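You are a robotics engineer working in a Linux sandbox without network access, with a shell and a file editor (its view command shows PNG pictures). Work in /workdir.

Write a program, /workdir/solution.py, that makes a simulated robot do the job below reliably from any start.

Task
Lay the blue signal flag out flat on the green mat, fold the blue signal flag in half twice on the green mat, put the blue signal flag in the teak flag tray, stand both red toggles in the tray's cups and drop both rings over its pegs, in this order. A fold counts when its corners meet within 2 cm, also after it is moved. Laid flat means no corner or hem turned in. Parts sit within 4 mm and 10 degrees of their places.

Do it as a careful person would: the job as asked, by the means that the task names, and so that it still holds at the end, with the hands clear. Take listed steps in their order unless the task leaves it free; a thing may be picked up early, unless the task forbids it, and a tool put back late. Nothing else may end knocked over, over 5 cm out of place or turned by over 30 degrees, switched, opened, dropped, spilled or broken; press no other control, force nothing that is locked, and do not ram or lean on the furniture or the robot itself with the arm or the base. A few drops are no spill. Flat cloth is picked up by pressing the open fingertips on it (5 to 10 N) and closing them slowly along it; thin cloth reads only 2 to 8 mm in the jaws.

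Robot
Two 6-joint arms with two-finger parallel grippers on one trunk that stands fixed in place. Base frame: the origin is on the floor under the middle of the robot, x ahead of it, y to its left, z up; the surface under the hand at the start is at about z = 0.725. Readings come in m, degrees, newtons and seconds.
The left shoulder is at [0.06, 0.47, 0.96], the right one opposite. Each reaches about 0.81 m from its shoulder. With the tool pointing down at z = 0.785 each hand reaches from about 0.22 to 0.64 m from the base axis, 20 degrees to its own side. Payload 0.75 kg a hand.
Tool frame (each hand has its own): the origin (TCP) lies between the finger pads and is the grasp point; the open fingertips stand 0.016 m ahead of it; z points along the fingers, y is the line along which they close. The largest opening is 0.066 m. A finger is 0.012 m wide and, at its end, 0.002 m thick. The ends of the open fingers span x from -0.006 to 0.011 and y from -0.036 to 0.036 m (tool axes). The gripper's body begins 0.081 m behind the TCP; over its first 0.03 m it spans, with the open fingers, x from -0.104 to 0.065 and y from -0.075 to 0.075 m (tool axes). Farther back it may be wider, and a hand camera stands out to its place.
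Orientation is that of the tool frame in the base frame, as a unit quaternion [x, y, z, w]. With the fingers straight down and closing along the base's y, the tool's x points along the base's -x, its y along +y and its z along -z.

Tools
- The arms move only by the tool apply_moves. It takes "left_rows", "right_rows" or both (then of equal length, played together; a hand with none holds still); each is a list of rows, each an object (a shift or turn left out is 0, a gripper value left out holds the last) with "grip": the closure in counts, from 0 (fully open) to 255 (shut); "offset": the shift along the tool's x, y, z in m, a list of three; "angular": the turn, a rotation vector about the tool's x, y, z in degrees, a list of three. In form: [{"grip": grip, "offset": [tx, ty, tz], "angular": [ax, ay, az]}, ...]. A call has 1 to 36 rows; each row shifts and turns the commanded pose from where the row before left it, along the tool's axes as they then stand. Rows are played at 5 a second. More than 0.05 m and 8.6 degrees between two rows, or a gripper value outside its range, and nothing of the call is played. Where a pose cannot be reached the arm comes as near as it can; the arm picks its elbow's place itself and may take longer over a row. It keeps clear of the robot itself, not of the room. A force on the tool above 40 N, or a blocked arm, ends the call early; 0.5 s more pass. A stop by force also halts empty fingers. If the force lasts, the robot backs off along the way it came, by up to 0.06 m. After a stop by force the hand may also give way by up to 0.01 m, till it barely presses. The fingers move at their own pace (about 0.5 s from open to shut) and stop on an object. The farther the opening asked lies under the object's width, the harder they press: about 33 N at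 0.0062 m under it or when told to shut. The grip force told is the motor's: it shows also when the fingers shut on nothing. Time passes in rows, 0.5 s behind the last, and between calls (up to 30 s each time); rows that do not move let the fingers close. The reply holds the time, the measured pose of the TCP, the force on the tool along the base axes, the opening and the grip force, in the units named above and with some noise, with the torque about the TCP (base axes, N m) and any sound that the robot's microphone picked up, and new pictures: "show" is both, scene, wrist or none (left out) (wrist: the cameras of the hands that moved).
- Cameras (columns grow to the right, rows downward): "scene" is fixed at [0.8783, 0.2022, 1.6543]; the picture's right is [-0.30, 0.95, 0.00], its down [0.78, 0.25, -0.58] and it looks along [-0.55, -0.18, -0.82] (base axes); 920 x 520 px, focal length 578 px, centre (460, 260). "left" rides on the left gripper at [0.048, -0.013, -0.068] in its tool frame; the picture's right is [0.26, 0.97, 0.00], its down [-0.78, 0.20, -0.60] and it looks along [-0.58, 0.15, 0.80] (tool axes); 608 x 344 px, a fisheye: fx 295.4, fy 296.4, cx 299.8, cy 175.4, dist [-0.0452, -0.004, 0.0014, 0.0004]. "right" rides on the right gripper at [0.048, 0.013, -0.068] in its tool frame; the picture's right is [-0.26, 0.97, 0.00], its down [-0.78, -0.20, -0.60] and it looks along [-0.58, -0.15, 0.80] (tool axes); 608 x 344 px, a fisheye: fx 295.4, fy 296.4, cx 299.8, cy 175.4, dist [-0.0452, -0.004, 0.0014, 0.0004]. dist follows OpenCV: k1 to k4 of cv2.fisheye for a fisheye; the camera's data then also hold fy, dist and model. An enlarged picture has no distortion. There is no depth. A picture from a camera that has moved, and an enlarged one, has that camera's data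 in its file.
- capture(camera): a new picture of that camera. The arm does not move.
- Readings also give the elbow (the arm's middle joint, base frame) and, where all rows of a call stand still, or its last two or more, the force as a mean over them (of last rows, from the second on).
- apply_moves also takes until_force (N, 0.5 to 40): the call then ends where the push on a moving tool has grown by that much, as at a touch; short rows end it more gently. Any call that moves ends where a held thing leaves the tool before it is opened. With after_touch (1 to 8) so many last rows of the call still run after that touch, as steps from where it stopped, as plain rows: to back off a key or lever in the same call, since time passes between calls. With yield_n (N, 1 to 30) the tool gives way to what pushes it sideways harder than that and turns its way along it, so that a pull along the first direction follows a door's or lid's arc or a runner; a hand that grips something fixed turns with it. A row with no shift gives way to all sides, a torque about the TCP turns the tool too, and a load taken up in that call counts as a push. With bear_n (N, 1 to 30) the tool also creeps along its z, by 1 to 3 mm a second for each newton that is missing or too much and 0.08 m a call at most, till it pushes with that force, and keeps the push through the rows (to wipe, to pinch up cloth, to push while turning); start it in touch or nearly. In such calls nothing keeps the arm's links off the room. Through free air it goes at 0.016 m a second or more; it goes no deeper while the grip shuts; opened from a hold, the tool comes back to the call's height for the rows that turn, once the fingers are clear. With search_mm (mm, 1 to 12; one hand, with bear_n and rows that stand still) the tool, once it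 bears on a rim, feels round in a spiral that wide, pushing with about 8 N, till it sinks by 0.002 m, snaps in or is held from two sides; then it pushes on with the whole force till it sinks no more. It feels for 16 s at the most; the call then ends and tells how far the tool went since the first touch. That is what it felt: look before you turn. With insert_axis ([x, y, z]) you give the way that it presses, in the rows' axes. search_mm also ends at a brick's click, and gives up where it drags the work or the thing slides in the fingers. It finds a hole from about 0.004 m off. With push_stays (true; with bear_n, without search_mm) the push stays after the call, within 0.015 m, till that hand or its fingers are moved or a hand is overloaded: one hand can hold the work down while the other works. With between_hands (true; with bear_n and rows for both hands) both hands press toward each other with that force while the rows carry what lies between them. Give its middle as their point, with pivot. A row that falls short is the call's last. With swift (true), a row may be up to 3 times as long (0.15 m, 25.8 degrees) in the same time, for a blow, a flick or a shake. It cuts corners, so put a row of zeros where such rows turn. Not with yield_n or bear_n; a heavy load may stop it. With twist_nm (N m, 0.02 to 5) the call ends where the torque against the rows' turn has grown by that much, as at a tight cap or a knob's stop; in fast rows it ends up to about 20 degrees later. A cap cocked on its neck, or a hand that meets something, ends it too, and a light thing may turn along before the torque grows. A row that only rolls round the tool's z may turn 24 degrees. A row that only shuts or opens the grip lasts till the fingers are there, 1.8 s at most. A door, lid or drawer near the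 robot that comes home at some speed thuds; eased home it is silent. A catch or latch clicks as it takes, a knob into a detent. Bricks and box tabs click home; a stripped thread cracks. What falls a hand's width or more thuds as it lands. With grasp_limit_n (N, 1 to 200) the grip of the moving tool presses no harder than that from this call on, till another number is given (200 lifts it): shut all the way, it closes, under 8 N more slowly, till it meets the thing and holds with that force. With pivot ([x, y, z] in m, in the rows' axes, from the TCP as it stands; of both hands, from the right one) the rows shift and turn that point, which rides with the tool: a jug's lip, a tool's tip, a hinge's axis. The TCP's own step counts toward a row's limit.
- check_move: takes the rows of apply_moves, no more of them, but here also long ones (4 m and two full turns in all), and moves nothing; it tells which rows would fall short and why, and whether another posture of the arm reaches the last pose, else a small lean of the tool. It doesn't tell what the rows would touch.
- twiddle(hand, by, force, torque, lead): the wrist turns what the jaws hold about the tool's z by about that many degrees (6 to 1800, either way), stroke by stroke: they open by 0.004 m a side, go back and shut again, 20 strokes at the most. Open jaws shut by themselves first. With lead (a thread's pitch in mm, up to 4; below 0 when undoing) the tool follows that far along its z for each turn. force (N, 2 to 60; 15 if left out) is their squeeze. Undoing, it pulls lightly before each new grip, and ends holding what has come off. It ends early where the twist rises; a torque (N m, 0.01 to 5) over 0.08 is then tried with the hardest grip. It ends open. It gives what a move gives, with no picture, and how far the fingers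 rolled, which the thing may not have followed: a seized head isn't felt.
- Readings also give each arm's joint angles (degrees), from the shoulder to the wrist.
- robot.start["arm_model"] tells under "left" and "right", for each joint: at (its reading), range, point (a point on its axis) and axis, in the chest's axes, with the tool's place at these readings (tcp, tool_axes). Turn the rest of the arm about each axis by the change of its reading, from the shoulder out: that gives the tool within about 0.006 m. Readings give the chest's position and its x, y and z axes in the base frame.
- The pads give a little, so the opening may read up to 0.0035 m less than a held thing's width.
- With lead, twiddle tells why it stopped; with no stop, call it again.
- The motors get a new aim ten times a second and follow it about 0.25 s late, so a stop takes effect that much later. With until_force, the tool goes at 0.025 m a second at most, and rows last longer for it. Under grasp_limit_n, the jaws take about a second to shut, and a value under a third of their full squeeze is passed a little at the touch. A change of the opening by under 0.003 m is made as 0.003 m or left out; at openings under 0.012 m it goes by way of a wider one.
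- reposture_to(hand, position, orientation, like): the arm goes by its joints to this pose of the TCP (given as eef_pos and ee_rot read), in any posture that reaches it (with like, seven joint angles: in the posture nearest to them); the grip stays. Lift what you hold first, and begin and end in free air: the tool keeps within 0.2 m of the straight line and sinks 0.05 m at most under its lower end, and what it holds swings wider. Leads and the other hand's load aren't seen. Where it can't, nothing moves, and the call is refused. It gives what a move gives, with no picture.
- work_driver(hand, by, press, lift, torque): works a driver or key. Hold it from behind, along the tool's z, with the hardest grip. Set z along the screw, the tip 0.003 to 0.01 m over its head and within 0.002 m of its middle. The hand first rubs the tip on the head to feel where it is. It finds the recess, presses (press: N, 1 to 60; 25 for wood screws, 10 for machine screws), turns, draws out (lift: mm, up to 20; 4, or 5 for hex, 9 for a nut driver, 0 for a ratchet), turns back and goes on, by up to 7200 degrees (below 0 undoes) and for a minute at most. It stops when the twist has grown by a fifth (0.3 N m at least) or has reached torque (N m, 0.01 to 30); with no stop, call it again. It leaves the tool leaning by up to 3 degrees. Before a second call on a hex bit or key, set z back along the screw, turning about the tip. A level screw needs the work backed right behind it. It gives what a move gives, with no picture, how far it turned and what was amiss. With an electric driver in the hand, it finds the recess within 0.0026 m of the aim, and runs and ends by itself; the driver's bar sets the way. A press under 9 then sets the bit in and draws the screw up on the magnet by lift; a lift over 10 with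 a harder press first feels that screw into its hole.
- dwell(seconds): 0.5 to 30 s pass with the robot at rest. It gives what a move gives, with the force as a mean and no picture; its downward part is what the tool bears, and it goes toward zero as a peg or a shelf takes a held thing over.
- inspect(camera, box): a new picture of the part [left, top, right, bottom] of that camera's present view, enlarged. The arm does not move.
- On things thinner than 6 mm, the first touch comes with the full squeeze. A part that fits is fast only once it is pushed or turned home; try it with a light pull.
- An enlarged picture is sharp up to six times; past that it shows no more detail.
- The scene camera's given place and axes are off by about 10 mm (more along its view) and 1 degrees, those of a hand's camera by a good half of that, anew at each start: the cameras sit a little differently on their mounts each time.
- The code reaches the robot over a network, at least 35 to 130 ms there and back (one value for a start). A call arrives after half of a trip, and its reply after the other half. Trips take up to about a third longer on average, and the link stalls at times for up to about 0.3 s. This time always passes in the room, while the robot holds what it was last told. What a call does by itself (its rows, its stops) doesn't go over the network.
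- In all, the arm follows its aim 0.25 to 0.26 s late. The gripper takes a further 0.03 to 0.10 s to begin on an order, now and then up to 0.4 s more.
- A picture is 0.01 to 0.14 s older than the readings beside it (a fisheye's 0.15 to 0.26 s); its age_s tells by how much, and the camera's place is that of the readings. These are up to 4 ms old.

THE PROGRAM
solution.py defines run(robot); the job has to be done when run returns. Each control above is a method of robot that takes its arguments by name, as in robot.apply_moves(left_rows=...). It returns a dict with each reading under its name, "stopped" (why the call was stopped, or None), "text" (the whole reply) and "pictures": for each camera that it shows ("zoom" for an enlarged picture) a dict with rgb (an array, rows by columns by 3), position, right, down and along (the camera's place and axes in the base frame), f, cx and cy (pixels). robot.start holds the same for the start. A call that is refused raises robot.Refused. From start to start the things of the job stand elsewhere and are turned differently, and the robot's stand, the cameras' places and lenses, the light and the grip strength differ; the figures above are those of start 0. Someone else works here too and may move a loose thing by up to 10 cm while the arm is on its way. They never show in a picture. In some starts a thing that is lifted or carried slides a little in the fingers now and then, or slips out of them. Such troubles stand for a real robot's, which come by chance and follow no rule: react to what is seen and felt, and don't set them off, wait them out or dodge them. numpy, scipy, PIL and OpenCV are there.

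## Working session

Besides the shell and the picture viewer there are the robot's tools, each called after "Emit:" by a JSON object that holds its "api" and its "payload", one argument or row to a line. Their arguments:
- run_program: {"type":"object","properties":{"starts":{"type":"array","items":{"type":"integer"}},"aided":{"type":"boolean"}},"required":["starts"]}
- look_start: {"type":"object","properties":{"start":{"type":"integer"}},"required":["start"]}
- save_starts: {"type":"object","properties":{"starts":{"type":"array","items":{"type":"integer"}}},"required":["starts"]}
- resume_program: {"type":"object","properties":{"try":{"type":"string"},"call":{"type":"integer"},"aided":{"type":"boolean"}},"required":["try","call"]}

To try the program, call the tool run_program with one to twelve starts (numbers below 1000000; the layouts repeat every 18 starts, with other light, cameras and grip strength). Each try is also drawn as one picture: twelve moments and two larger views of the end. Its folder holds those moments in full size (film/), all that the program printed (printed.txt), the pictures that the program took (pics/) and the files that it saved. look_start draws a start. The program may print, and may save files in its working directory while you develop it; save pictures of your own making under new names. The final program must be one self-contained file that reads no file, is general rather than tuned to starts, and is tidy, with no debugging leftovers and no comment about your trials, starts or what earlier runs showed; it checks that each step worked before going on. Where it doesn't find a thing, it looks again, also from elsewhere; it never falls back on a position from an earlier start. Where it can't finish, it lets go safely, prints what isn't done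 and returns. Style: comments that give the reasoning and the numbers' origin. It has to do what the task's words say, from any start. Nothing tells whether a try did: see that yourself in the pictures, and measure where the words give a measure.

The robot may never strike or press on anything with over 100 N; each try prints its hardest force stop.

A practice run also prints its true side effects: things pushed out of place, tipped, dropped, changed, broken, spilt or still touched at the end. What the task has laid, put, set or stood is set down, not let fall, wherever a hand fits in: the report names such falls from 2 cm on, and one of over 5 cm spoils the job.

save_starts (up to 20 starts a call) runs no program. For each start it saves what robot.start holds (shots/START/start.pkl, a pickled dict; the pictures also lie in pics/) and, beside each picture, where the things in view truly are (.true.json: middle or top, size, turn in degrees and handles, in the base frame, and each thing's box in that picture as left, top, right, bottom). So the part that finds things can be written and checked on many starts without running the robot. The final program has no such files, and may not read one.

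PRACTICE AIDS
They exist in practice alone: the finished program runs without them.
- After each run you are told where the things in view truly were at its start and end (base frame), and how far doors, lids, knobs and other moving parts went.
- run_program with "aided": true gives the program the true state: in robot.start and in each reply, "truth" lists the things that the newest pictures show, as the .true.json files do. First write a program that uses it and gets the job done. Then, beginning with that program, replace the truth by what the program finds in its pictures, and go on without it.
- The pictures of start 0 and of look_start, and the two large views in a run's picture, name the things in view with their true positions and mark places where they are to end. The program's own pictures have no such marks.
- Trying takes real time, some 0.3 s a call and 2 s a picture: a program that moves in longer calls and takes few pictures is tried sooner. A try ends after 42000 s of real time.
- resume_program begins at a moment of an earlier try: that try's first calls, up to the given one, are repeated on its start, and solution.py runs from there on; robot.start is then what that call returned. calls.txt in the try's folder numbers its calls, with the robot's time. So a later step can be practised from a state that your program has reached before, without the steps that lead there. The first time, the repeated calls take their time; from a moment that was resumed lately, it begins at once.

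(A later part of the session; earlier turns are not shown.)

```bash
cd /workdir && wc -l src/*.py && cat src/65_fold.py
```

```text
    18 src/00_head.py
   225 src/10_geom.py
   288 src/20_arm.py
    28 src/25_clear.py
   198 src/30_calib.py
   117 src/40_touch.py
   144 src/45_flag_sight.py
    99 src/46_tray_sight.py
   169 src/47_part_sight.py
    94 src/50_tray.py
   142 src/60_flag.py
   352 src/65_fold.py
   255 src/70_parts.py
    47 src/90_run.py
  2176 total
# ---------------------------------------------------------------- folding the flag

# Both folds are made alike: the middle line is pinched up, the two halves hang down
# side by side, and a quick swing lays them down trailing behind the hand. So the
# corners meet by symmetry, and no fingertip has to part one thin layer from another.

FOLD_LINE = 0.33       # where the first fold is laid down: the hands stay clear of the platform
# One row each: the way still to go, the height, and how far the hand leans the way it goes.
# The way shrinks faster than the height, so the hems touch down trailing and do not roll under.
FIRST_SWING = [(0.113, 0.112, 22), (0.032, 0.052, 16), (0.006, 0.025, 9), (0.0, 0.014, 6)]
SECOND_SWING = [(0.16, 0.13, 20), (0.07, 0.058, 4), (0.035, 0.022, -8)]
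# The lift before the second swing: the share of the way to the swing's start, and the height.
SECOND_LIFT = [(0, 0.02), (0, 0.06), (0.05, 0.11), (0.2, 0.155), (0.45, 0.185), (0.72, 0.198), (0.92, 0.198),
               (1, 0.19)]


def swing(rig, rows):
    """Play one pose a row, fast enough for the hanging cloth to trail as it lands."""
    rig.run({arm: arm.line(poses, [1] * len(poses)) for arm, poses in rows.items()}, swift=True, free=False)


def release(rig, poses, opening=0.015, back=0.045):
    """Lower the fold to these poses, open a little and draw the fingers off it along their length."""
    rig.move(poses, 0.06, grasp_limit_n=200)
    rig.hold(list(poses), 2, jaws={arm: opening for arm in poses})
    rig.move({arm: shifted(T, -back * T[:3, 2]) for arm, T in poses.items()}, 0.08)


def take_up(rig, arms):
    """Take the push off after a pinch and firm the grip; tells whether there is cloth in it."""
    rig.run({arm: [arm.joints] for arm in arms}, push={arm: -UP for arm in arms}, grasp_limit_n=20)
    dbg('grip', rig, arms)
    return has_cloth(arms)


def first_fold(rig, corners, place):
    """Double the flat flag, far hem on near hem. Tells whether the hands kept their hold."""
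    arms, opening, force, goals = rig.arms, 0.044, 9.0, {}
    # The pinches are made a little beyond the middle, by as much as brings the corners level in the
    # end: the far left one curls up and so falls short, the far right one is drawn out under the rest.
    for arm, near, far, beyond in zip(arms, corners, corners[::-1], (0.001, 0.007)):
        along, length = unit(far.point - near.point), np.linalg.norm(far.point - near.point)
        inward = -arm.side * np.cross(UP, along)
        spot = near.point + (min(length, FLAG[0]) / 2 + beyond) * along + 0.016 * inward
        goals[arm] = tips_at(spot, leaning(arm, [spot + UP * 0.04], bearing(inward), 5))
    rig.travel(lifted(goals, 0.04), 0.05, jaws={arm: opening for arm in arms})
    press(rig, goals, force, {arm: opening for arm in arms}, 0.006)
    dbg('aim', rig, goals)
    pinch(rig, goals, force, opening)
    dbg('pinched', rig)
    taken = {arm: arm.pose for arm in arms}
    span = min(np.linalg.norm(tips_of(taken[rig.left]) - tips_of(taken[rig.right])) + 0.003, FLAG[1] - 0.034)
    # Each half hangs 0.128 m, and its hem clears the mat by 30 mm when the swing begins.
    height, start = (FLAG[0] - opening) / 2 + 0.03, FOLD_LINE + 0.258

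    def hands(x, height, tilt):
        return {arm: tips_at([x, place[1] + arm.side * span / 2, TABLE + height],
                             tilted(attitude(-arm.side * 90, 5), -AHEAD, tilt)) for arm in arms}

    def by_arm(steps):
        return {arm: [step[arm] for step in steps] for arm in arms}

    if take_up(rig, arms):
        x = np.mean([tips_of(T)[0] for T in taken.values()])
        rig.move(by_arm([lifted(taken, 0.03), hands(x, height, 0), hands(start, height, 25)]), 0.12, rest=3)
    if not has_cloth(arms):
        release(rig, lifted(taken, 0.012))
        return False
    # The swing stops 30 mm short; the slow rest of the way draws the layers straight.
    swing(rig, by_arm([hands(FOLD_LINE + 0.03 + way, height, tilt) for way, height, tilt in FIRST_SWING]))
    release(rig, hands(FOLD_LINE, 0.006, -22))
    return True


def open_corners(rig, outline):
    """The points of the doubled flag's left and right open corners, or None if it does not lie straight."""
    expected = {rig.left: outline[3], rig.right: outline[2]}
    views = rig.peer({arm: tips_at(c.spot(0.015, 0.0, 0.062), attitude(bearing(c.inward), 12))
                      for arm, c in expected.items()}, 0.05, jaws={arm: JAW for arm in expected})
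    dbg('keep', rig, 'layers', *views.values())
    left, right = (c.seen(views[arm], lengths=(0.08, 0.07)) for arm, c in expected.items())
    if left and right and abs(np.linalg.norm(left.point - right.point) - FLAG[1]) < 0.014:
        return left.point, right.point
    return None


def middle_line(rig, spot, left, width):
    """How far to the left of this spot the scene camera sees the middle of the flag, now about so wide."""
    half = np.array([0.08, 0.23])
    view = rig.overhead(spot, half)
    dbg('keep', rig, 'mid', view)
    border = Border(view, spot, half, 0.0007)
    return (border.bulge(spot + (width / 2 - HOIST) * left, left, 0.025)
            - border.bulge(spot - width / 2 * left, -left, 0.025)) / 2


def set_astride(rig, arm, goal, force, opening):
    """Bear on the flag with the fingertips within 2 mm of their goal across it, for that counts twice."""
    aim = goal
    for attempt in range(3):
        press(rig, {arm: aim}, force, {arm: opening}, 0.012)
        miss = (tips_of(arm.pose) - tips_of(goal)) * [1, 1, 0]
        dbg('aim2', rig, arm, goal)
        if abs(miss[1]) < 0.002 or attempt == 2:
            return
        aim = shifted(aim, -0.6 * miss)
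        let_up(rig, [arm])


def pinch_middle(rig, arm, spot, R):
    """Pinch up both layers of the doubled flag at this spot on its middle line.

    A pinch that is thin or has drawn in more of one half is smoothed out and made again.
    """
    opening, force, left = JAW - 0.001, 10.0, R[:, 1]
    # The scene camera's own error drops out of the difference.
    zero = middle_line(rig, spot, left, FLAG[1])
    for attempt in range(7):
        goal = tips_at(spot, R)
        set_astride(rig, arm, goal, force, opening)
        pinch(rig, {arm: goal}, force, opening, slowly=True)
        dbg('grip', rig, [arm])
        take_up(rig, [arm])
        off = middle_line(rig, at(tips_of(arm.pose), TABLE), left, FLAG[1] - opening) - zero
        dbg('clamp', rig, arm, off, zero)
        # Both layers read 2.1 mm and more in the jaws. The demands ease as the attempts go by.
        if attempt >= LEAST[0] and arm.width > 0.00205 - 0.0001 * (attempt // 4) and abs(off) < 0.003 + 0.0005 * attempt or attempt == 6:
            return
        rig.hold([arm], 1, grasp_limit_n=200)
        bear(rig, [arm], force)
        stroke(rig, {arm: goal}, force, {arm: [[0.015], [0.03], [0.048], [opening, opening]]})
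        let_up(rig, [arm])
        dbg('pairs', rig, 'reopen')
        spot = spot + (middle_line(rig, spot, left, FLAG[1]) - zero) * left


LEAST = [0]


def second_fold(rig, mat, arm, left, right):
    """Double the flag again, given its open corners. Returns where it then lies, or None."""
    yaw = bearing(left - right) - 90
    # The pinch is near the middle of the doubled flag's depth, so that it hangs straight.
    spot = (left + right) / 2 - 0.06 * heading(yaw) + 0.001 * LEFT
    R = leaning(arm, [spot + UP * 0.05], yaw)
    rig.travel({arm: tips_at(spot + UP * 0.05, R), rig.other(arm): resting_place(rig.other(arm))}, 0.07,
               jaws={arm: JAW - 0.001})
    pinch_middle(rig, arm, spot, R)
    taken, lean = tips_of(arm.pose), np.degrees(np.arccos(-R[2, 2]))

    def hand(xy, height, tilt, askew=0.0):
        def pose(give):
            R = tilted(attitude(askew * yaw, askew * lean), -LEFT, tilt - arm.side * give)
            return tips_at(at(xy, TABLE + height), R)
        return pose(first_good(range(0, 50, 2), lambda give: arm.stretch(pose(give)) < REACH - 0.01))

    # The fold is laid down well on the mat, where this arm reaches both ends of the 0.275 m swing.
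    end = at([max(0.365, mat.place[0] - 0.085), -0.05 if arm is rig.left else -0.15], TABLE)
    rows = [hand(taken + share * (end + 0.275 * LEFT - taken), height, share * 30, 1 - share)
            for share, height in SECOND_LIFT]
    rows += [hand(end + way * LEFT, height, tilt) for way, height, tilt in SECOND_SWING]
    # Given time, the hanging layers would sag apart; so lift and swing are one motion.
    if has_cloth([arm]):
        swing(rig, {arm: rows})
    if not has_cloth([arm]):
        release(rig, {arm: shifted(arm.pose, UP * 0.01)})
        return None
    release(rig, {arm: hand(end, 0.008, -22)})
    dbg('shape', rig, 'FOLD2')
    return end + 0.075 * LEFT


def fold_flag(rig, mat, keeper):
    """Lay the flag flat and fold it twice; returns where the folded flag lies."""
    retire(rig, rig.arms)
    place = choose_place(rig, mat)
    for _ in range(4):
        keeper.find()
        keeper.make_room(0.32, place[1] - FLAG[1] / 2 - 0.012)
        if first_fold(rig, lay_flat(rig, mat, place), place):
            break
    else:
        raise Trouble("the flag slips from the fingers")
    dbg('pairs', rig, 'FOLD1')
    # The roll of the fold takes up some cloth, so the open hems lie 117 mm beyond the fingers.
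    outline = corners_from([at([FOLD_LINE + 0.049, place[1]] + way[:2] * [0.068, FLAG[1] / 2], TABLE)
                            for way in DIAGONALS])
    arm = rig.right if place[1] < 0 else rig.left
    for _ in range(6):
        corners = open_corners(rig, outline)
        middle = corners and second_fold(rig, mat, arm, *corners)
        if middle is not None:
            cloth = folded_flag(rig, middle)
            dbg('log', 'folded size', mm(np.ptp(cloth, axis=0)))
            if np.ptp(cloth, axis=0).max() < 0.6 * FLAG[1]:
                join_corners(rig, cloth, heading(42), TABLE, anyway=True)
                return middle
        # A ruck is drawn out as it was from the flat flag; both layers go with the fingertips.
        survey = Survey(rig, mat, outline)
        if survey.corners:
            spread(rig, survey, [FOLD_LINE - 0.019, place[1]], 0.08)
    raise Trouble("the second fold does not come about")


# ---------------------------------------------------------------- bringing the corners together

def folded_flag(rig, middle):
    """The points that the folded flag covers, as the right hand sees them about here."""
    arm = rig.right
    for turned in (0, 50):
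        view = rig.peer({arm: lookout(arm, middle, 0.28, turned, -5), rig.left: resting_place(rig.left)},
                        jaws={arm: JAW})[arm]
        dbg('keep', rig, 'bundle', view)
        plan = Plan(view, middle, 0.24, TABLE + 0.012, 0.002)
        parts = blobs(closed(opened(is_blue(smooth(plan.rgb)), 1) & view.shows(plan.points), 3), 1500)
        if parts:
            return plan.points[parts[0]]
    raise Trouble("the folded flag is not to be found")


def view_tips(rig, arm, near, out):
    """The white and the blue tips of the folded flag's corners near a point, from close by."""
    for turned in (0, -30, 30):
        # The left hand looks at them from outside, the right one over the flag.
        point = near + UP * 0.06 - arm.side * 0.005 * out
        pose = tips_at(point, leaning(arm, [point], bearing(-arm.side * out) + turned, 12))
        view = rig.peer({arm: pose, rig.other(arm): resting_place(rig.other(arm))}, 0.06,
                        jaws={arm: JAW})[arm]
        zoom = rig.close_up(arm, view, box_corners(near - [0.06, 0.06, 0], near + [0.06, 0.06, 0]))
        dbg('keep', rig, 'tips', view, zoom)
        whites, blues = loose_corners(zoom, near, out)
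        dbg('tips', rig, near, whites, blues)
        if whites:
            return whites, blues
    raise Trouble("the flag's corners are not to be seen")


def squeeze(rig, arm, first, second, out):
    """Set a fingertip on each of two corners and shut the jaws; returns where the corners then lie.

    Each corner swings about the flag's middle. The hand draws outward meanwhile,
    or the cloth would only buckle and spring back.
    """
    force, opening = 9.0, np.clip(np.linalg.norm(first - second) + 0.006, 0.026, JAW)
    square = unit(np.cross(first - second, UP))
    spot, pull = (first + second) / 2 - 0.009 * out, 0.4 * opening * out
    R = leaning(arm, [spot + pull + UP * 0.03], bearing(-arm.side * square * np.sign(square @ out)), 10)
    # A leaning fingertip touches with the edge that lies 8.5 mm off the tool's axis.
    goal = tips_at(at(spot - 0.0085 * R[:, 0], spot[2]), R)
    dbg('log', 'squeeze', mm(opening), 'out', round(bearing(out)), 'yaw', round(bearing(-R[:, 0])), 'lean', round(np.degrees(np.arccos(-R[2, 2]))))
    # The fingertips come down on a slant, which strokes curled tips outward instead of folding them in.
    for height, back, speed in ((0.04, 0.014, 0.15), (0.02, 0.014, 0.07), (0.009, 0.007, 0.04), (0.0005, 0, 0.03)):
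        rig.move({arm: shifted(resting(goal), UP * height - out * back)}, speed, free=back > 0, jaws={arm: opening})
    bear(rig, [arm], force)
    stroke(rig, {arm: goal}, force, {arm: [[opening]]})
    dbg('aim', rig, {arm: goal})
    dbg('shape', rig, 'down')
    start = tips_of(arm.pose)
    for share in np.linspace(0, 1, 4 if opening > 0.03 else 3)[1:]:
        width = opening + share * (0.003 - opening)
        if rig.move({arm: tips_at(at(start + share * pull, tips_of(arm.pose)[2]), R)}, 0.03,
                    push={arm: force * (0.4 * out - UP)}, jaws={arm: width})["stopped"]:
            arm.push = np.zeros(3)
            bear(rig, [arm], force)
        stroke(rig, {arm: goal}, force, {arm: [[width]]})
    rig.run({arm: [arm.joints] * 2}, push={arm: -UP}, jaws={arm: 0.012})
    rig.move({arm: [shifted(arm.pose, UP * h) for h in (0.004, 0.008, 0.035)]}, 0.1)
    dbg('shape', rig, 'SQ')
    return (first + second) / 2 + pull


def join_corners(rig, cloth, out, level, anyway=False):
    """See that the folded flag's four corners meet; they point about this way and lie on this level.

    With anyway they are squeezed at least once, for a tip may lie hidden under the white strip.
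    """
    near, aside = at(cloth[np.argmax(cloth @ out)], level), np.cross(UP, out)
    for attempt in range(4):
        # The left hand works square to its arm here, so it gains no reach by leaning.
        outside = tips_at(near + 0.02 * out + UP * 0.04, attitude(bearing(-out) - 20, 10))
        arm = rig.left if rig.left.stretch(outside) < REACH - 0.008 else rig.right
        whites, blues = view_tips(rig, arm, near, out)
        lead = max(whites, key=lambda tip: tip @ out)
        # A squeeze leaves no corner far off, but it raises ripples that look like tips.
        tips = [tip for tip in whites + blues if attempt == 0 or np.linalg.norm(tip - lead) < 0.035]
        spread = max(np.linalg.norm(a - b) for a in tips for b in tips)
        if anyway and attempt == 0:
            tips.append(lead + 0.018 * aside - 0.006 * out)
        # The curled tips stand up to 14 mm above the lowest, which leaves as much of the 20 mm allowed.
        elif spread < 0.014:
            return
        # A squeeze helps corners that lie side by side, not those that lie one behind the other.
        pairs = [(a, b) for a, b in itertools.combinations(tips, 2)
                 if abs((a - b) @ aside) > max(0.8 * abs((a - b) @ out), 0.009)]
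        if not pairs or attempt == 3:
            break
        near = squeeze(rig, arm, *max(pairs, key=lambda pair: abs((pair[0] - pair[1]) @ aside)), out)
    # A raised tip seems up to 5 mm farther off than it is.
    if spread > 0.025:
        dbg('log', 'WOULD GIVE UP', mm(spread))
        dbg('keep', rig, 'none'); return
        raise Trouble("the flag's corners do not meet")


# ---------------------------------------------------------------- putting the flag into the tray

def scoop(rig, edge, yaw):
    """Take all layers at the second fold: one fingertip holds them down, the other slides under."""
    arm, opening, force = rig.right, 0.056, 6.0

    def axes(yaw):
        return leaning(arm, [edge + UP * 0.05 + heading(yaw + 90) * (opening - 0.012)], yaw)
    # Far to the left the hand rather turns outward than leans by over 16 degrees.
    yaw = first_good([yaw, yaw + 15, yaw + 30], lambda yaw: -axes(yaw)[2, 2] > np.cos(np.radians(17)))
    across = heading(yaw + 90)
    goal = dipped(tips_at(edge + across * (opening / 2 - 0.012), axes(yaw)), -across, 0.0007, opening)
    rig.travel({arm: shifted(goal, UP * 0.06)}, 0.07, jaws={arm: opening})
    press(rig, {arm: goal}, force, {arm: opening}, 0.025)
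    stroke(rig, {arm: goal}, force, {arm: [[opening]]})
    rig.move({arm: tips_at(tips_of(arm.pose) + across * (opening - 0.005) / 2, goal[:3, :3])}, 0.016,
             push={arm: -force * UP}, jaws={arm: 0}, rest=2)
    rig.run({arm: [arm.joints]}, push={arm: -UP})
    dbg('shape', rig, 'scooped')
    return has_cloth([arm])


def stow_flag(rig, keeper, middle):
    """Draw the folded flag by its fold over the tray's left wall, till all of it lies inside."""
    arm = rig.right
    for _ in range(5):
        tray = keeper.find()
        cloth = folded_flag(rig, middle)
        middle, inside = at(cloth.mean(0), TABLE), tray.holds(cloth, 0.003).mean()
        dbg('log', 'bundle', mm(middle[:2]), 'inside', inside.round(3))
        dbg('shape', rig, 'seen')
        if inside > 0.99:
            return join_corners(rig, cloth, heading(tray.yaw + 42), TABLE + Tray.FLOOR)
        yaw = tray.yaw if inside > 0.2 else 0.0
        own = (cloth - middle) @ turn(UP * np.radians(yaw))
        edge = middle + heading(yaw + 90) * own[np.abs(own[:, 0]) < 0.015, 1].min()
        edge[2] += Tray.FLOOR * tray.holds(edge)
        if scoop(rig, edge, yaw):
            # Left of the tray's middle, height, and how far the hand leans the way it goes.
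            steps = [(0.16, 0.07, 20), (0.06, 0.055, 20), (-0.06, 0.035, 5), (-0.06, 0.016, 0)]
            now = apply(inverse(tray.pose), tips_of(arm.pose))[1]
            path = [tips_at(tray.world([Tray.INSIDE[0], min(left, now), height]),
                            tilted(attitude(tray.yaw), -tray.pose[:3, 1], tilt)) for left, height, tilt in steps]
            rig.move({arm: [shifted(arm.pose, UP * 0.03)] + path}, 0.1)
            dbg('shape', rig, 'in')
            middle = at(tips_of(arm.pose), TABLE) + 0.08 * tray.pose[:3, 1]
        rig.hold([arm], 2, jaws={arm: 0.024})
    raise Trouble("the flag does not go into the tray")
```

```bash
cd /workdir && diff src_old7/65_fold.py src/65_fold.py | head -150; sed -n 85,150p src_old7/65_fold.py
```

```text
17,19d16
< GATHER = [0.065]
< 
< 
42,43c39,42
<     for arm, near, far in zip(arms, corners, corners[::-1]):
<         along = unit(far.point - near.point)
---
>     # The pinches are made a little beyond the middle, by as much as brings the corners level in the
>     # end: the far left one curls up and so falls short, the far right one is drawn out under the rest.
>     for arm, near, far, beyond in zip(arms, corners, corners[::-1], (0.001, 0.007)):
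>         along, length = unit(far.point - near.point), np.linalg.norm(far.point - near.point)
45,46c44
<         # The half that lands on top comes out 6 mm short, so the pinch is made off the middle.
<         spot = (near.point + far.point) / 2 + 0.016 * inward + 0.003 * along
---
>         spot = near.point + (min(length, FLAG[0]) / 2 + beyond) * along + 0.016 * inward
89,96c87,99
< def second_fold(rig, mat, arm, left, right):
<     """Double the flag again, given its open corners. Returns where it then lies, or None."""
<     opening, force, yaw = GATHER[0], 10.0, bearing(left - right) - 90
<     # The pinch is near the middle of the doubled flag's depth, so that it hangs straight.
<     aim = spot = (left + right) / 2 - 0.06 * heading(yaw) + 0.001 * LEFT
<     goal = tips_at(spot, leaning(arm, [spot + UP * 0.05], yaw))
<     rig.travel({arm: shifted(goal, UP * 0.05), rig.other(arm): resting_place(rig.other(arm))}, 0.07,
<                jaws={arm: opening})
---
> def middle_line(rig, spot, left, width):
>     """How far to the left of this spot the scene camera sees the middle of the flag, now about so wide."""
>     half = np.array([0.08, 0.23])
>     view = rig.overhead(spot, half)
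>     dbg('keep', rig, 'mid', view)
>     border = Border(view, spot, half, 0.0007)
>     return (border.bulge(spot + (width / 2 - HOIST) * left, left, 0.025)
>             - border.bulge(spot - width / 2 * left, -left, 0.025)) / 2
> 
> 
> def set_astride(rig, arm, goal, force, opening):
>     """Bear on the flag with the fingertips within 2 mm of their goal across it, for that counts twice."""
>     aim = goal
98,100c101,102
<         press(rig, {arm: shifted(goal, aim - spot)}, force, {arm: opening}, 0.012)
<         # A miss across the flag counts twice at its corners.
<         miss = (tips_of(arm.pose) - spot) * [1, 1, 0]
---
>         press(rig, {arm: aim}, force, {arm: opening}, 0.012)
>         miss = (tips_of(arm.pose) - tips_of(goal)) * [1, 1, 0]
103,104c105,106
<             break
<         aim = aim - 0.6 * miss
---
>             return
>         aim = shifted(aim, -0.6 * miss)
106,121c108,149
<     pinch(rig, {arm: goal}, force, opening, slowly=True)
<     dbg('shape', rig, 'pinched')
<     # The first pinch may hold the upper layer only. It leaves a ridge standing, and
<     # a second one astride of that takes both layers.
<     rig.run({arm: [arm.joints] * 2}, push={arm: -UP})
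<     dbg('grip', rig, [arm])
<     again = tips_at(tips_of(arm.pose), goal[:3, :3])
<     rig.move({arm: shifted(again, UP * 0.009)}, 0.04)
<     rig.hold([arm], 3, jaws={arm: JAW - 0.001})
<     rig.move({arm: again}, 0.03, free=False)
<     bear(rig, [arm], force)
<     pinch(rig, {arm: goal}, force, JAW - 0.001, slowly=True)
<     dbg('shape', rig, 'again')
<     scale = (FLAG[1] - opening - JAW) / (FLAG[1] - JAW)
<     reach = (1 + scale) / 2
<     taken, lean = tips_of(arm.pose), np.degrees(np.arccos(-goal[2, 2]))
---
> 
> 
> def pinch_middle(rig, arm, spot, R):
>     """Pinch up both layers of the doubled flag at this spot on its middle line.
> 
>     A pinch that is thin or has drawn in more of one half is smoothed out and made again.
>     """
>     opening, force, left = JAW - 0.001, 10.0, R[:, 1]
>     # The scene camera's own error drops out of the difference.
>     zero = middle_line(rig, spot, left, FLAG[1])
>     for attempt in range(7):
>         goal = tips_at(spot, R)
>         set_astride(rig, arm, goal, force, opening)
>         pinch(rig, {arm: goal}, force, opening, slowly=True)
>         dbg('grip', rig, [arm])
>         take_up(rig, [arm])
>         off = middle_line(rig, at(tips_of(arm.pose), TABLE), left, FLAG[1] - opening) - zero
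>         dbg('clamp', rig, arm, off, zero)
>         # Both layers read 2.1 mm and more in the jaws. The demands ease as the attempts go by.
>         if attempt >= LEAST[0] and arm.width > 0.00205 - 0.0001 * (attempt // 4) and abs(off) < 0.003 + 0.0005 * attempt or attempt == 6:
>             return
>         rig.hold([arm], 1, grasp_limit_n=200)
>         bear(rig, [arm], force)
>         stroke(rig, {arm: goal}, force, {arm: [[0.015], [0.03], [0.048], [opening, opening]]})
>         let_up(rig, [arm])
>         dbg('pairs', rig, 'reopen')
>         spot = spot + (middle_line(rig, spot, left, FLAG[1]) - zero) * left
> 
> 
> LEAST = [0]
> 
> 
> def second_fold(rig, mat, arm, left, right):
>     """Double the flag again, given its open corners. Returns where it then lies, or None."""
>     yaw = bearing(left - right) - 90
>     # The pinch is near the middle of the doubled flag's depth, so that it hangs straight.
>     spot = (left + right) / 2 - 0.06 * heading(yaw) + 0.001 * LEFT
>     R = leaning(arm, [spot + UP * 0.05], yaw)
>     rig.travel({arm: tips_at(spot + UP * 0.05, R), rig.other(arm): resting_place(rig.other(arm))}, 0.07,
>                jaws={arm: JAW - 0.001})
>     pinch_middle(rig, arm, spot, R)
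>     taken, lean = tips_of(arm.pose), np.degrees(np.arccos(-R[2, 2]))
129,131c157,159
<     # The fold is laid down where this arm reaches both ends of the 0.275 m swing.
<     end = np.array([mat.place[0] - 0.05, -0.05 if arm is rig.left else -0.15, TABLE])
<     rows = [hand(taken + share * (end + 0.275 * reach * LEFT - taken), height * (scale if height > 0.03 else 1), share * 30, 1 - share)
---
>     # The fold is laid down well on the mat, where this arm reaches both ends of the 0.275 m swing.
>     end = at([max(0.365, mat.place[0] - 0.085), -0.05 if arm is rig.left else -0.15], TABLE)
>     rows = [hand(taken + share * (end + 0.275 * LEFT - taken), height, share * 30, 1 - share)
133c161
<     rows += [hand(end + way * reach * LEFT, height * (scale if height > 0.03 else 1), tilt) for way, height, tilt in SECOND_SWING]
---
>     rows += [hand(end + way * LEFT, height, tilt) for way, height, tilt in SECOND_SWING]
135c163
<     if take_up(rig, [arm]):
---
>     if has_cloth([arm]):
140c168
<     release(rig, {arm: hand(end, 0.008, -22)}, 0.025, 0.06)
---
>     release(rig, {arm: hand(end, 0.008, -22)})
142c170
<     return end + 0.065 * LEFT
---
>     return end + 0.075 * LEFT
168c196
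<                 join_corners(rig, arm, cloth, heading(50), TABLE, anyway=True)
---
>                 join_corners(rig, cloth, heading(42), TABLE, anyway=True)
194c222
<     """The folded flag's corner tips near a point and the way they point, from close by."""
---
>     """The white and the blue tips of the folded flag's corners near a point, from close by."""
199c227,228
<         view = rig.peer({arm: pose, rig.other(arm): resting_place(rig.other(arm))}, 0.06, jaws={arm: JAW})[arm]
---
>         view = rig.peer({arm: pose, rig.other(arm): resting_place(rig.other(arm))}, 0.06,
>                         jaws={arm: JAW})[arm]
        return left.point, right.point
    return None


def second_fold(rig, mat, arm, left, right):
    """Double the flag again, given its open corners. Returns where it then lies, or None."""
    opening, force, yaw = GATHER[0], 10.0, bearing(left - right) - 90
    # The pinch is near the middle of the doubled flag's depth, so that it hangs straight.
    aim = spot = (left + right) / 2 - 0.06 * heading(yaw) + 0.001 * LEFT
    goal = tips_at(spot, leaning(arm, [spot + UP * 0.05], yaw))
    rig.travel({arm: shifted(goal, UP * 0.05), rig.other(arm): resting_place(rig.other(arm))}, 0.07,
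               jaws={arm: opening})
    for attempt in range(3):
        press(rig, {arm: shifted(goal, aim - spot)}, force, {arm: opening}, 0.012)
        # A miss across the flag counts twice at its corners.
        miss = (tips_of(arm.pose) - spot) * [1, 1, 0]
        dbg('aim2', rig, arm, goal)
        if abs(miss[1]) < 0.002 or attempt == 2:
            break
        aim = aim - 0.6 * miss
        let_up(rig, [arm])
    pinch(rig, {arm: goal}, force, opening, slowly=True)
    dbg('shape', rig, 'pinched')
    # The first pinch may hold the upper layer only. It leaves a ridge standing, and
    # a second one astride of that takes both layers.
    rig.run({arm: [arm.joints] * 2}, push={arm: -UP})
    dbg('grip', rig, [arm])
    again = tips_at(tips_of(arm.pose), goal[:3, :3])
    rig.move({arm: shifted(again, UP * 0.009)}, 0.04)
    rig.hold([arm], 3, jaws={arm: JAW - 0.001})
    rig.move({arm: again}, 0.03, free=False)
    bear(rig, [arm], force)
    pinch(rig, {arm: goal}, force, JAW - 0.001, slowly=True)
    dbg('shape', rig, 'again')
    scale = (FLAG[1] - opening - JAW) / (FLAG[1] - JAW)
    reach = (1 + scale) / 2
    taken, lean = tips_of(arm.pose), np.degrees(np.arccos(-goal[2, 2]))

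    def hand(xy, height, tilt, askew=0.0):
        def pose(give):
            R = tilted(attitude(askew * yaw, askew * lean), -LEFT, tilt - arm.side * give)
            return tips_at(at(xy, TABLE + height), R)
        return pose(first_good(range(0, 50, 2), lambda give: arm.stretch(pose(give)) < REACH - 0.01))

    # The fold is laid down where this arm reaches both ends of the 0.275 m swing.
    end = np.array([mat.place[0] - 0.05, -0.05 if arm is rig.left else -0.15, TABLE])
    rows = [hand(taken + share * (end + 0.275 * reach * LEFT - taken), height * (scale if height > 0.03 else 1), share * 30, 1 - share)
            for share, height in SECOND_LIFT]
    rows += [hand(end + way * reach * LEFT, height * (scale if height > 0.03 else 1), tilt) for way, height, tilt in SECOND_SWING]
    # Given time, the hanging layers would sag apart; so lift and swing are one motion.
    if take_up(rig, [arm]):
        swing(rig, {arm: rows})
    if not has_cloth([arm]):
        release(rig, {arm: shifted(arm.pose, UP * 0.01)})
        return None
    release(rig, {arm: hand(end, 0.008, -22)}, 0.025, 0.06)
    dbg('shape', rig, 'FOLD2')
    return end + 0.065 * LEFT


def fold_flag(rig, mat, keeper):
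    """Lay the flag flat and fold it twice; returns where the folded flag lies."""
    retire(rig, rig.arms)
    place = choose_place(rig, mat)
    for _ in range(4):
        keeper.find()
```

```bash
cd /workdir && cat src/00_head.py src/40_touch.py src/60_flag.py src/90_run.py
```

```text
"""Spread and fold the signal flag, stow it in the tray, then stow toggles and rings."""
import itertools

import cv2
import numpy as np
from scipy import ndimage
from scipy.optimize import least_squares
from scipy.spatial.transform import Rotation

TABLE = 0.725                      # height of the table top, from the job sheet
MAT = np.array([0.38, 0.46])       # the green mat, measured: depth and width
TIP = 0.016                        # the fingertips stand this far ahead of the TCP
JAW = 0.066                        # largest opening
UP = np.array([0.0, 0.0, 1.0])


class Trouble(Exception):
    """A step did not work and the program has no further way to try it."""
# ---------------------------------------------------------------- handling cloth

def tilted(R, way, degrees):
    """Tool axes turned so that the top of the hand leans the given way."""
    return turn(np.cross(UP, way) * np.radians(degrees)) @ R


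def leaning(arm, points, yaw, least=0):
    """Tool axes that lean toward the bearing yaw just enough for the fingertips to reach the points."""
    return attitude(yaw, first_good(range(least, 38, 2), lambda lean: all(
        arm.stretch(tips_at(point, attitude(yaw, lean))) < REACH - 0.005 for point in points)))


def rolled(T, angle):
    """The pose with the line between its fingertips so many radians off level."""
    axis = unit(np.cross(T[:3, 1], UP))
    return tips_at(tips_of(T), turn(axis * (angle - np.arcsin(T[2, 1]))) @ T[:3, :3])


def resting(T):
    """The pose raised so that the lowest edge of leaning fingertips is where their middle was."""
    return shifted(T, -UP * min(x * T[2, 0] for x in (-0.0035, 0.0085)))


def press(rig, goals, force, openings, clear):
    """Set the fingertips down on their goals, aiming from so far above, and bear on them."""
    goals = {arm: resting(T) for arm, T in goals.items()}
    rig.move(lifted(goals, clear + 0.02), 0.2, jaws=openings)
    rig.home_in(goals, (clear + 0.008, clear))
    rig.move(lifted(goals, 0.0005), 0.04, free=False)
    bear(rig, list(goals), force)


def bear(rig, arms, force):
    """Push straight down until each hand feels this force."""
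    asked = {arm: force for arm in arms}
    for _ in range(4):
        rig.run({arm: [arm.joints] * 2 for arm in arms}, rest=1,
                push={arm: -UP * f for arm, f in asked.items()})
        # On the way down the joints' friction adds about 2 N to the reading.
        felt = {arm: arm.force[2] - 2.0 for arm in arms}
        if all(-0.2 < f / force - 1 < 0.7 for f in felt.values()):
            return
        asked = {arm: np.clip(asked[arm] + 0.5 * (force - felt[arm]), 0.6 * force, 1.6 * force)
                 for arm in arms}


def let_up(rig, arms):
    """Take the push off first, so that the fingertips rise without plucking at the cloth."""
    rig.run({arm: [arm.joints] * 2 for arm in arms}, push={arm: -UP for arm in arms})
    rig.move({arm: [shifted(arm.pose, UP * h) for h in (0.004, 0.008, 0.035)] for arm in arms}, 0.1)


def levelling(arm, slope):
    """The command that gives the line between the fingertips this slope, by the wrist alone."""
    T, axes, _ = arm.chain(arm.joints + arm.offsets)
    step = np.linalg.solve(axes[3:].T, (slope - np.arcsin(T[2, 1])) * unit(np.cross(T[:3, 1], UP)))
    lead = step + STICTION[3:] * np.clip(step / 0.003, -1, 1)
    return np.r_[arm.command[:3], (arm.joints + arm.bend(arm.joints, arm.push))[3:] + lead]


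def stroke(rig, goals, force, stages):
    """Slide the bearing fingertips through stages of openings; each stage lists those of its rows.

    Half a degree of slope would lift one fingertip off the cloth, so it is
    corrected between the stages.
    """
    slopes = {arm: np.arcsin(T[2, 1]) for arm, T in goals.items()}
    for stage in zip(*(stages[arm] for arm in goals)):
        for _ in range(3):
            reply = rig.play({arm: [levelling(arm, slopes[arm])] * len(stage[0]) for arm in goals},
                             {arm: 255 * (1 - np.array(w) / JAW) for arm, w in zip(goals, stage)})
            dbg('stroke', rig, goals, slopes)
            if not reply["stopped"]:
                break
            # Cloth that creeps under the pads can read as a slip, which ends the call and the push.
            for arm in goals:
                arm.push = np.zeros(3)
            stage = [w[-1:] for w in stage]
            bear(rig, list(goals), force)


def pinch(rig, goals, force, opening, slowly=False):
    """Shut the bearing fingers; a ridge of cloth rises between them."""
    stages = [[opening], [opening - 0.006], [opening - 0.013], [opening / 2 - 0.0025], [0, 0]]
    if slowly:
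        # The gripper takes no smaller steps than 3 mm, and none at all under 12 mm.
        stages = [[opening]] + np.array_split(np.arange(opening, 0.012, -0.0033)[1:], 4) + [[0, 0, 0]]
    stroke(rig, goals, force, {arm: stages for arm in goals})


def has_cloth(arms):
    """Empty jaws read no opening at all, a ridge of this cloth 1.5 mm and more."""
    return all(arm.width > 0.0006 for arm in arms)


def dipped(T, way, dip, opening):
    """The pose with the fingertip on the given side lower than the other one by dip."""
    return rolled(T, -dip / opening * np.sign(T[:3, 1] @ way))


def drag(rig, goals, force):
    """Slide the bearing fingertips to new places; the cloth goes with them."""
    def to_go(arm):
        return (tips_of(goals[arm]) - tips_of(arm.pose)) * [1, 1, 0]
    # The cloth's friction on the mat is about half of the push.
    ways = {arm: to_go(arm) / (np.linalg.norm(to_go(arm)) + 0.004) for arm in goals}
    if rig.move({arm: tips_at(tips_of(arm.pose) + to_go(arm) - 0.01 * ways[arm], T[:3, :3])
                 for arm, T in goals.items()}, 0.05,
                push={arm: force * (0.5 * ways[arm] - UP) for arm in goals})["stopped"]:
        return
    dbg('aim', rig, goals)
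    # The soft arms run on or lag by some millimetres, so the rest of the way is measured.
    steps = {arm: arm.solve(shifted(arm.pose, to_go(arm)), arm.joints + arm.offsets)[0]
             - arm.offsets - arm.joints for arm in goals}
    rig.play({arm: [arm.command + share * steps[arm] for share in (0.5, 1)] for arm in goals})
    dbg('aim', rig, goals)
# ---------------------------------------------------------------- spreading the flag

AHEAD, LEFT = np.array([1.0, 0.0, 0.0]), np.array([0.0, 1.0, 0.0])


def choose_place(rig, mat):
    """Where to spread the flag, as (near hem, middle line): on the mat and clear of the board."""
    things = wooden_things(rig.look(rig.scene))
    board = [part[:, 1].min() for part in things if part[:, 1].min() > mat.place[1]]
    clutter = min(board, default=mat.place[1] + MAT[1] / 2) - 0.012
    room = (MAT[1] - FLAG[1]) / 2 - 0.012
    # Both hands reach best near the robot's middle line, but one of them has to reach the flag's middle.
    best = 0.03 if mat.place[1] > 0.02 else -0.03
    middle = min(np.clip(best, mat.place[1] - room, mat.place[1] + room), clutter - FLAG[1] / 2)
    return np.array([mat.place[0] - FLAG[0] / 2 + 0.005, max(middle, mat.place[1] - room)])


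def flat_corners(place):
    return corners_from([at(place + [FLAG[0] / 2, 0] + way[:2] * FLAG / 2, TABLE) for way in DIAGONALS])


def view_sides(rig, corners):
    """Each hand's picture of its side of the flag."""
    hems = {rig.left: (corners[0], corners[3]), rig.right: (corners[1], corners[2])}

    def poses(apart):
        return {arm: lookout(arm, (a.spot(0.02, 0.05) + b.spot(0, 0.05)) / 2 + apart * arm.side * LEFT,
                             0.28, -arm.side * 100) for arm, (a, b) in hems.items()}
    # Over a flag that is bunched up, the two hands would meet.
    apart = first_good(np.arange(0, 0.16, 0.01), lambda apart: hand_gap(*poses(apart).values()) > 0.03)
    return rig.peer(poses(apart), jaws={arm: JAW for arm in hems})


def shortfalls(corners):
    """How much shorter than the flag's own its left, near, right and far hems measure."""
    points = np.array([corner.point for corner in corners])
    return np.tile(FLAG, 2) - np.linalg.norm(points - np.roll(points, 1, 0), axis=1)


class Survey:
    """The flag as the hands see it from both sides; its corners are None if they do not."""

    def __init__(self, rig, mat, expected):
        views, sides = view_sides(rig, expected), [rig.left, rig.right, rig.right, rig.left]
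        dbg('keep', rig, 'sides', *views.values())
        middle = np.mean([corner.point for corner in expected], axis=0)
        self.borders = {arm: Border(view, middle + LEFT * arm.side * 0.13, np.array([0.24, 0.16]), 0.001, mat)
                        for arm, view in views.items()}
        tips = [self.borders[arm].extreme(way) for arm, way in zip(sides, DIAGONALS)]
        self.corners, self.flat = None, False
        if any(tip is None for tip in tips):
            return
        self.corners = corners_from(tips)
        self.width = sum(border.extreme(arm.side * LEFT)[1] * arm.side for arm, border in self.borders.items())
        # The far left tip curls up and so seems to lie 6 mm farther off than it does.
        self.short = shortfalls(self.corners) + [0.006, 0, 0.002, 0]
        exact = [corner.seen(views[arm], 0.04, (0.14, 0.08)) for corner, arm in zip(self.corners, sides)]
        dbg('corners', rig, 'outer', self.corners)
        dbg('corners', rig, 'exact', exact)
        # A corner that is turned in would leave a gap; one that only curls up moves 12 mm at most.
        whole = all(corner is None or np.linalg.norm(tip - corner.point) < 0.016
                    for tip, corner in zip(tips, exact))
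        exact = corners_from([tip if corner is None else corner.point for tip, corner in zip(tips, exact)])
        # The old pleats leave waves that take up some 15 mm of the width even when it is drawn taut.
        across = np.abs(shortfalls(exact)[1::2])
        dbg('log', 'short', mm(self.short), mm(across), whole, 'width', mm(self.width))
        if whole and self.short[::2].max() < 0.011 and across.max() < 0.026 and across.sum() < 0.04:
            self.corners, self.flat = exact, True


def spread(rig, survey, place, station):
    """Press on both side hems and draw them to where they belong.

    The station counts from the near corners, or back from the far ones if it is negative.
    """
    force, goals, hems, ends = 6.0, {}, {}, {}
    pair = survey.corners[:2] if station > 0 else survey.corners[:1:-1]
    # On the left the fingers have to stay on the white strip, clear of the pleats.
    for arm, corner, inset in zip(rig.arms, pair, (0.015, 0.022)):
        out = arm.side * np.sign(station) * np.cross(UP, corner.along)
        first, second = (corner.spot(abs(station) + s * JAW, 0) for s in (-0.5, 0.5))
        first, second = (p + out * survey.borders[arm].bulge(p, out) for p in (first, second))
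        hems[arm] = (first + second) / 2, arm.side * np.sign(station) * unit(np.cross(UP, second - first))
        spot = hems[arm][0] - inset * hems[arm][1]
        goals[arm] = tips_at(spot, leaning(arm, [spot + UP * 0.05], bearing(-hems[arm][1]), 15))
    rig.travel(lifted(goals, 0.05), 0.05)
    press(rig, goals, force, {arm: JAW for arm in goals}, 0.008)
    for arm, (hem, out) in hems.items():
        # Taut cloth would rise in a ridge between the hands, so each leaves 5 mm of slack.
        y = place[1] + arm.side * (FLAG[1] / 2 - 0.005 - (hem - tips_of(arm.pose)) @ out)
        end = at([place[0] + 0.004 + station % FLAG[0], y], TABLE)
        ends[arm] = tips_at(end, leaning(arm, [end], -arm.side * 90, 15))
    drag(rig, ends, force)
    let_up(rig, rig.arms)


def draw_out(rig, survey, place, arm):
    """Pull a ruck out of this arm's side: the other hand takes the near hem, this one the far hem."""
    force, other = 6.0, rig.other(arm)
    near, far = survey.corners[::3] if arm is rig.left else survey.corners[1:3]
    # The other hand reaches 0.16 m across the robot's middle line.
    inset = max(0.04, arm.side * near.point[1] - 0.16)
    own, opposite = survey.short[::2] if arm is rig.left else survey.short[2::-2]
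    gain = own + (opposite - own) * inset / FLAG[1] - 0.003
    back = np.clip(near.point[0] - place[0], 0, gain)
    spots = {other: near.spot(0.025, inset), arm: far.spot(0.03, inset)}
    ways = {other: -back * near.along, arm: (gain - back) * near.along}
    goals = {a: tips_at(p, leaning(a, [p + UP * 0.05, p + ways[a]], a.outward(p), 6)) for a, p in spots.items()}
    # The hands go there and back in turn, for their ways cross.
    for a in (arm, other):
        rig.travel({a: shifted(goals[a], UP * 0.05)}, 0.05, jaws={a: 0.02})
    press(rig, goals, force, {a: 0.02 for a in goals}, 0.008)
    drag(rig, {a: shifted(a.pose, ways[a]) for a in goals}, force)
    let_up(rig, rig.arms)
    retire(rig, [other])


def lay_flat(rig, mat, place):
    """Bring the flag to lie flat at the place, and return its corners."""
    expected = None
    for _ in range(9):
        if expected is None:
            retire(rig, rig.arms)
            expected = rough_flag(rig, mat) or flat_corners(place)
        survey = Survey(rig, mat, expected)
        dbg('state', rig, f'flat={survey.flat}', [])
        if survey.corners is None:
            expected = None
            continue
        middle = np.mean([corner.point for corner in survey.corners], axis=0)[:2]
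        if survey.flat and np.abs(middle - place - [FLAG[0] / 2, 0]).max() < 0.025:
            return survey.corners
        left, near, right, far = survey.short
        if survey.width < FLAG[1] - 0.04 or survey.flat:
            # The white strip shows widest a little short of the middle.
            spread(rig, survey, place, 0.135)
        elif max(left, right) > 0.011:
            draw_out(rig, survey, place, rig.left if left > right else rig.right)
        else:
            spread(rig, survey, place, 0.07 if near > far else -0.07)
        expected = flat_corners(place)
    raise Trouble("the flag does not lie flat")
# ---------------------------------------------------------------- the job

STEPS = ["lay the flag flat and fold it twice", "put the flag in the tray", "stand the toggles in the cups",
         "drop the rings over the pegs", "slide the tray back to its place"]


def job(rig):
    """Do the steps in their order; yields after each one that has been seen to hold."""
    mat, keeper = calibrate(rig), TrayKeeper(rig)
    dbg('calibrated', rig, mat)
    mover, places = PartMover(rig, keeper), [(Toggle, Tray.CUPS), (Ring, Tray.PEGS)]
    middle = fold_flag(rig, mat, keeper)
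    yield
    stow_flag(rig, keeper, middle)
    dbg('shape', rig, 'STOWED')
    yield
    for kind, sockets in places:
        mover.stow(kind, sockets)
        yield
    keeper.put_back()
    # The parts are looked at once more after that ride, and put right if need be.
    for kind, sockets in places:
        mover.stow(kind, sockets)
    keeper.put_back()
    dbg('shape', rig, 'END')
    yield


def let_go_safely(rig):
    """Lower whatever a hand still holds until it touches, open, and take both hands clear."""
    for arm in rig.arms:
        if arm.grip > 250 and arm.width > 0.0006:
            down = at(tips_of(arm.pose), TABLE + 0.003) - tips_of(arm.pose)
            rig.move({arm: shifted(arm.pose, down)}, 0.05, free=False, until_force=8)
            rig.hold([arm], 2, jaws={arm: min(arm.width + 0.012, JAW)})
    retire(rig, rig.arms)


def run(robot):
    rig, undone = Rig(robot), list(STEPS)
    try:
        for _ in job(rig):
            undone.pop(0)
    except (Trouble, robot.Refused) as trouble:
        print(f"Stopped: {trouble}.")
    print("Not done: " + "; ".join(undone) + "." if undone else "All done.")
    let_go_safely(rig)
```

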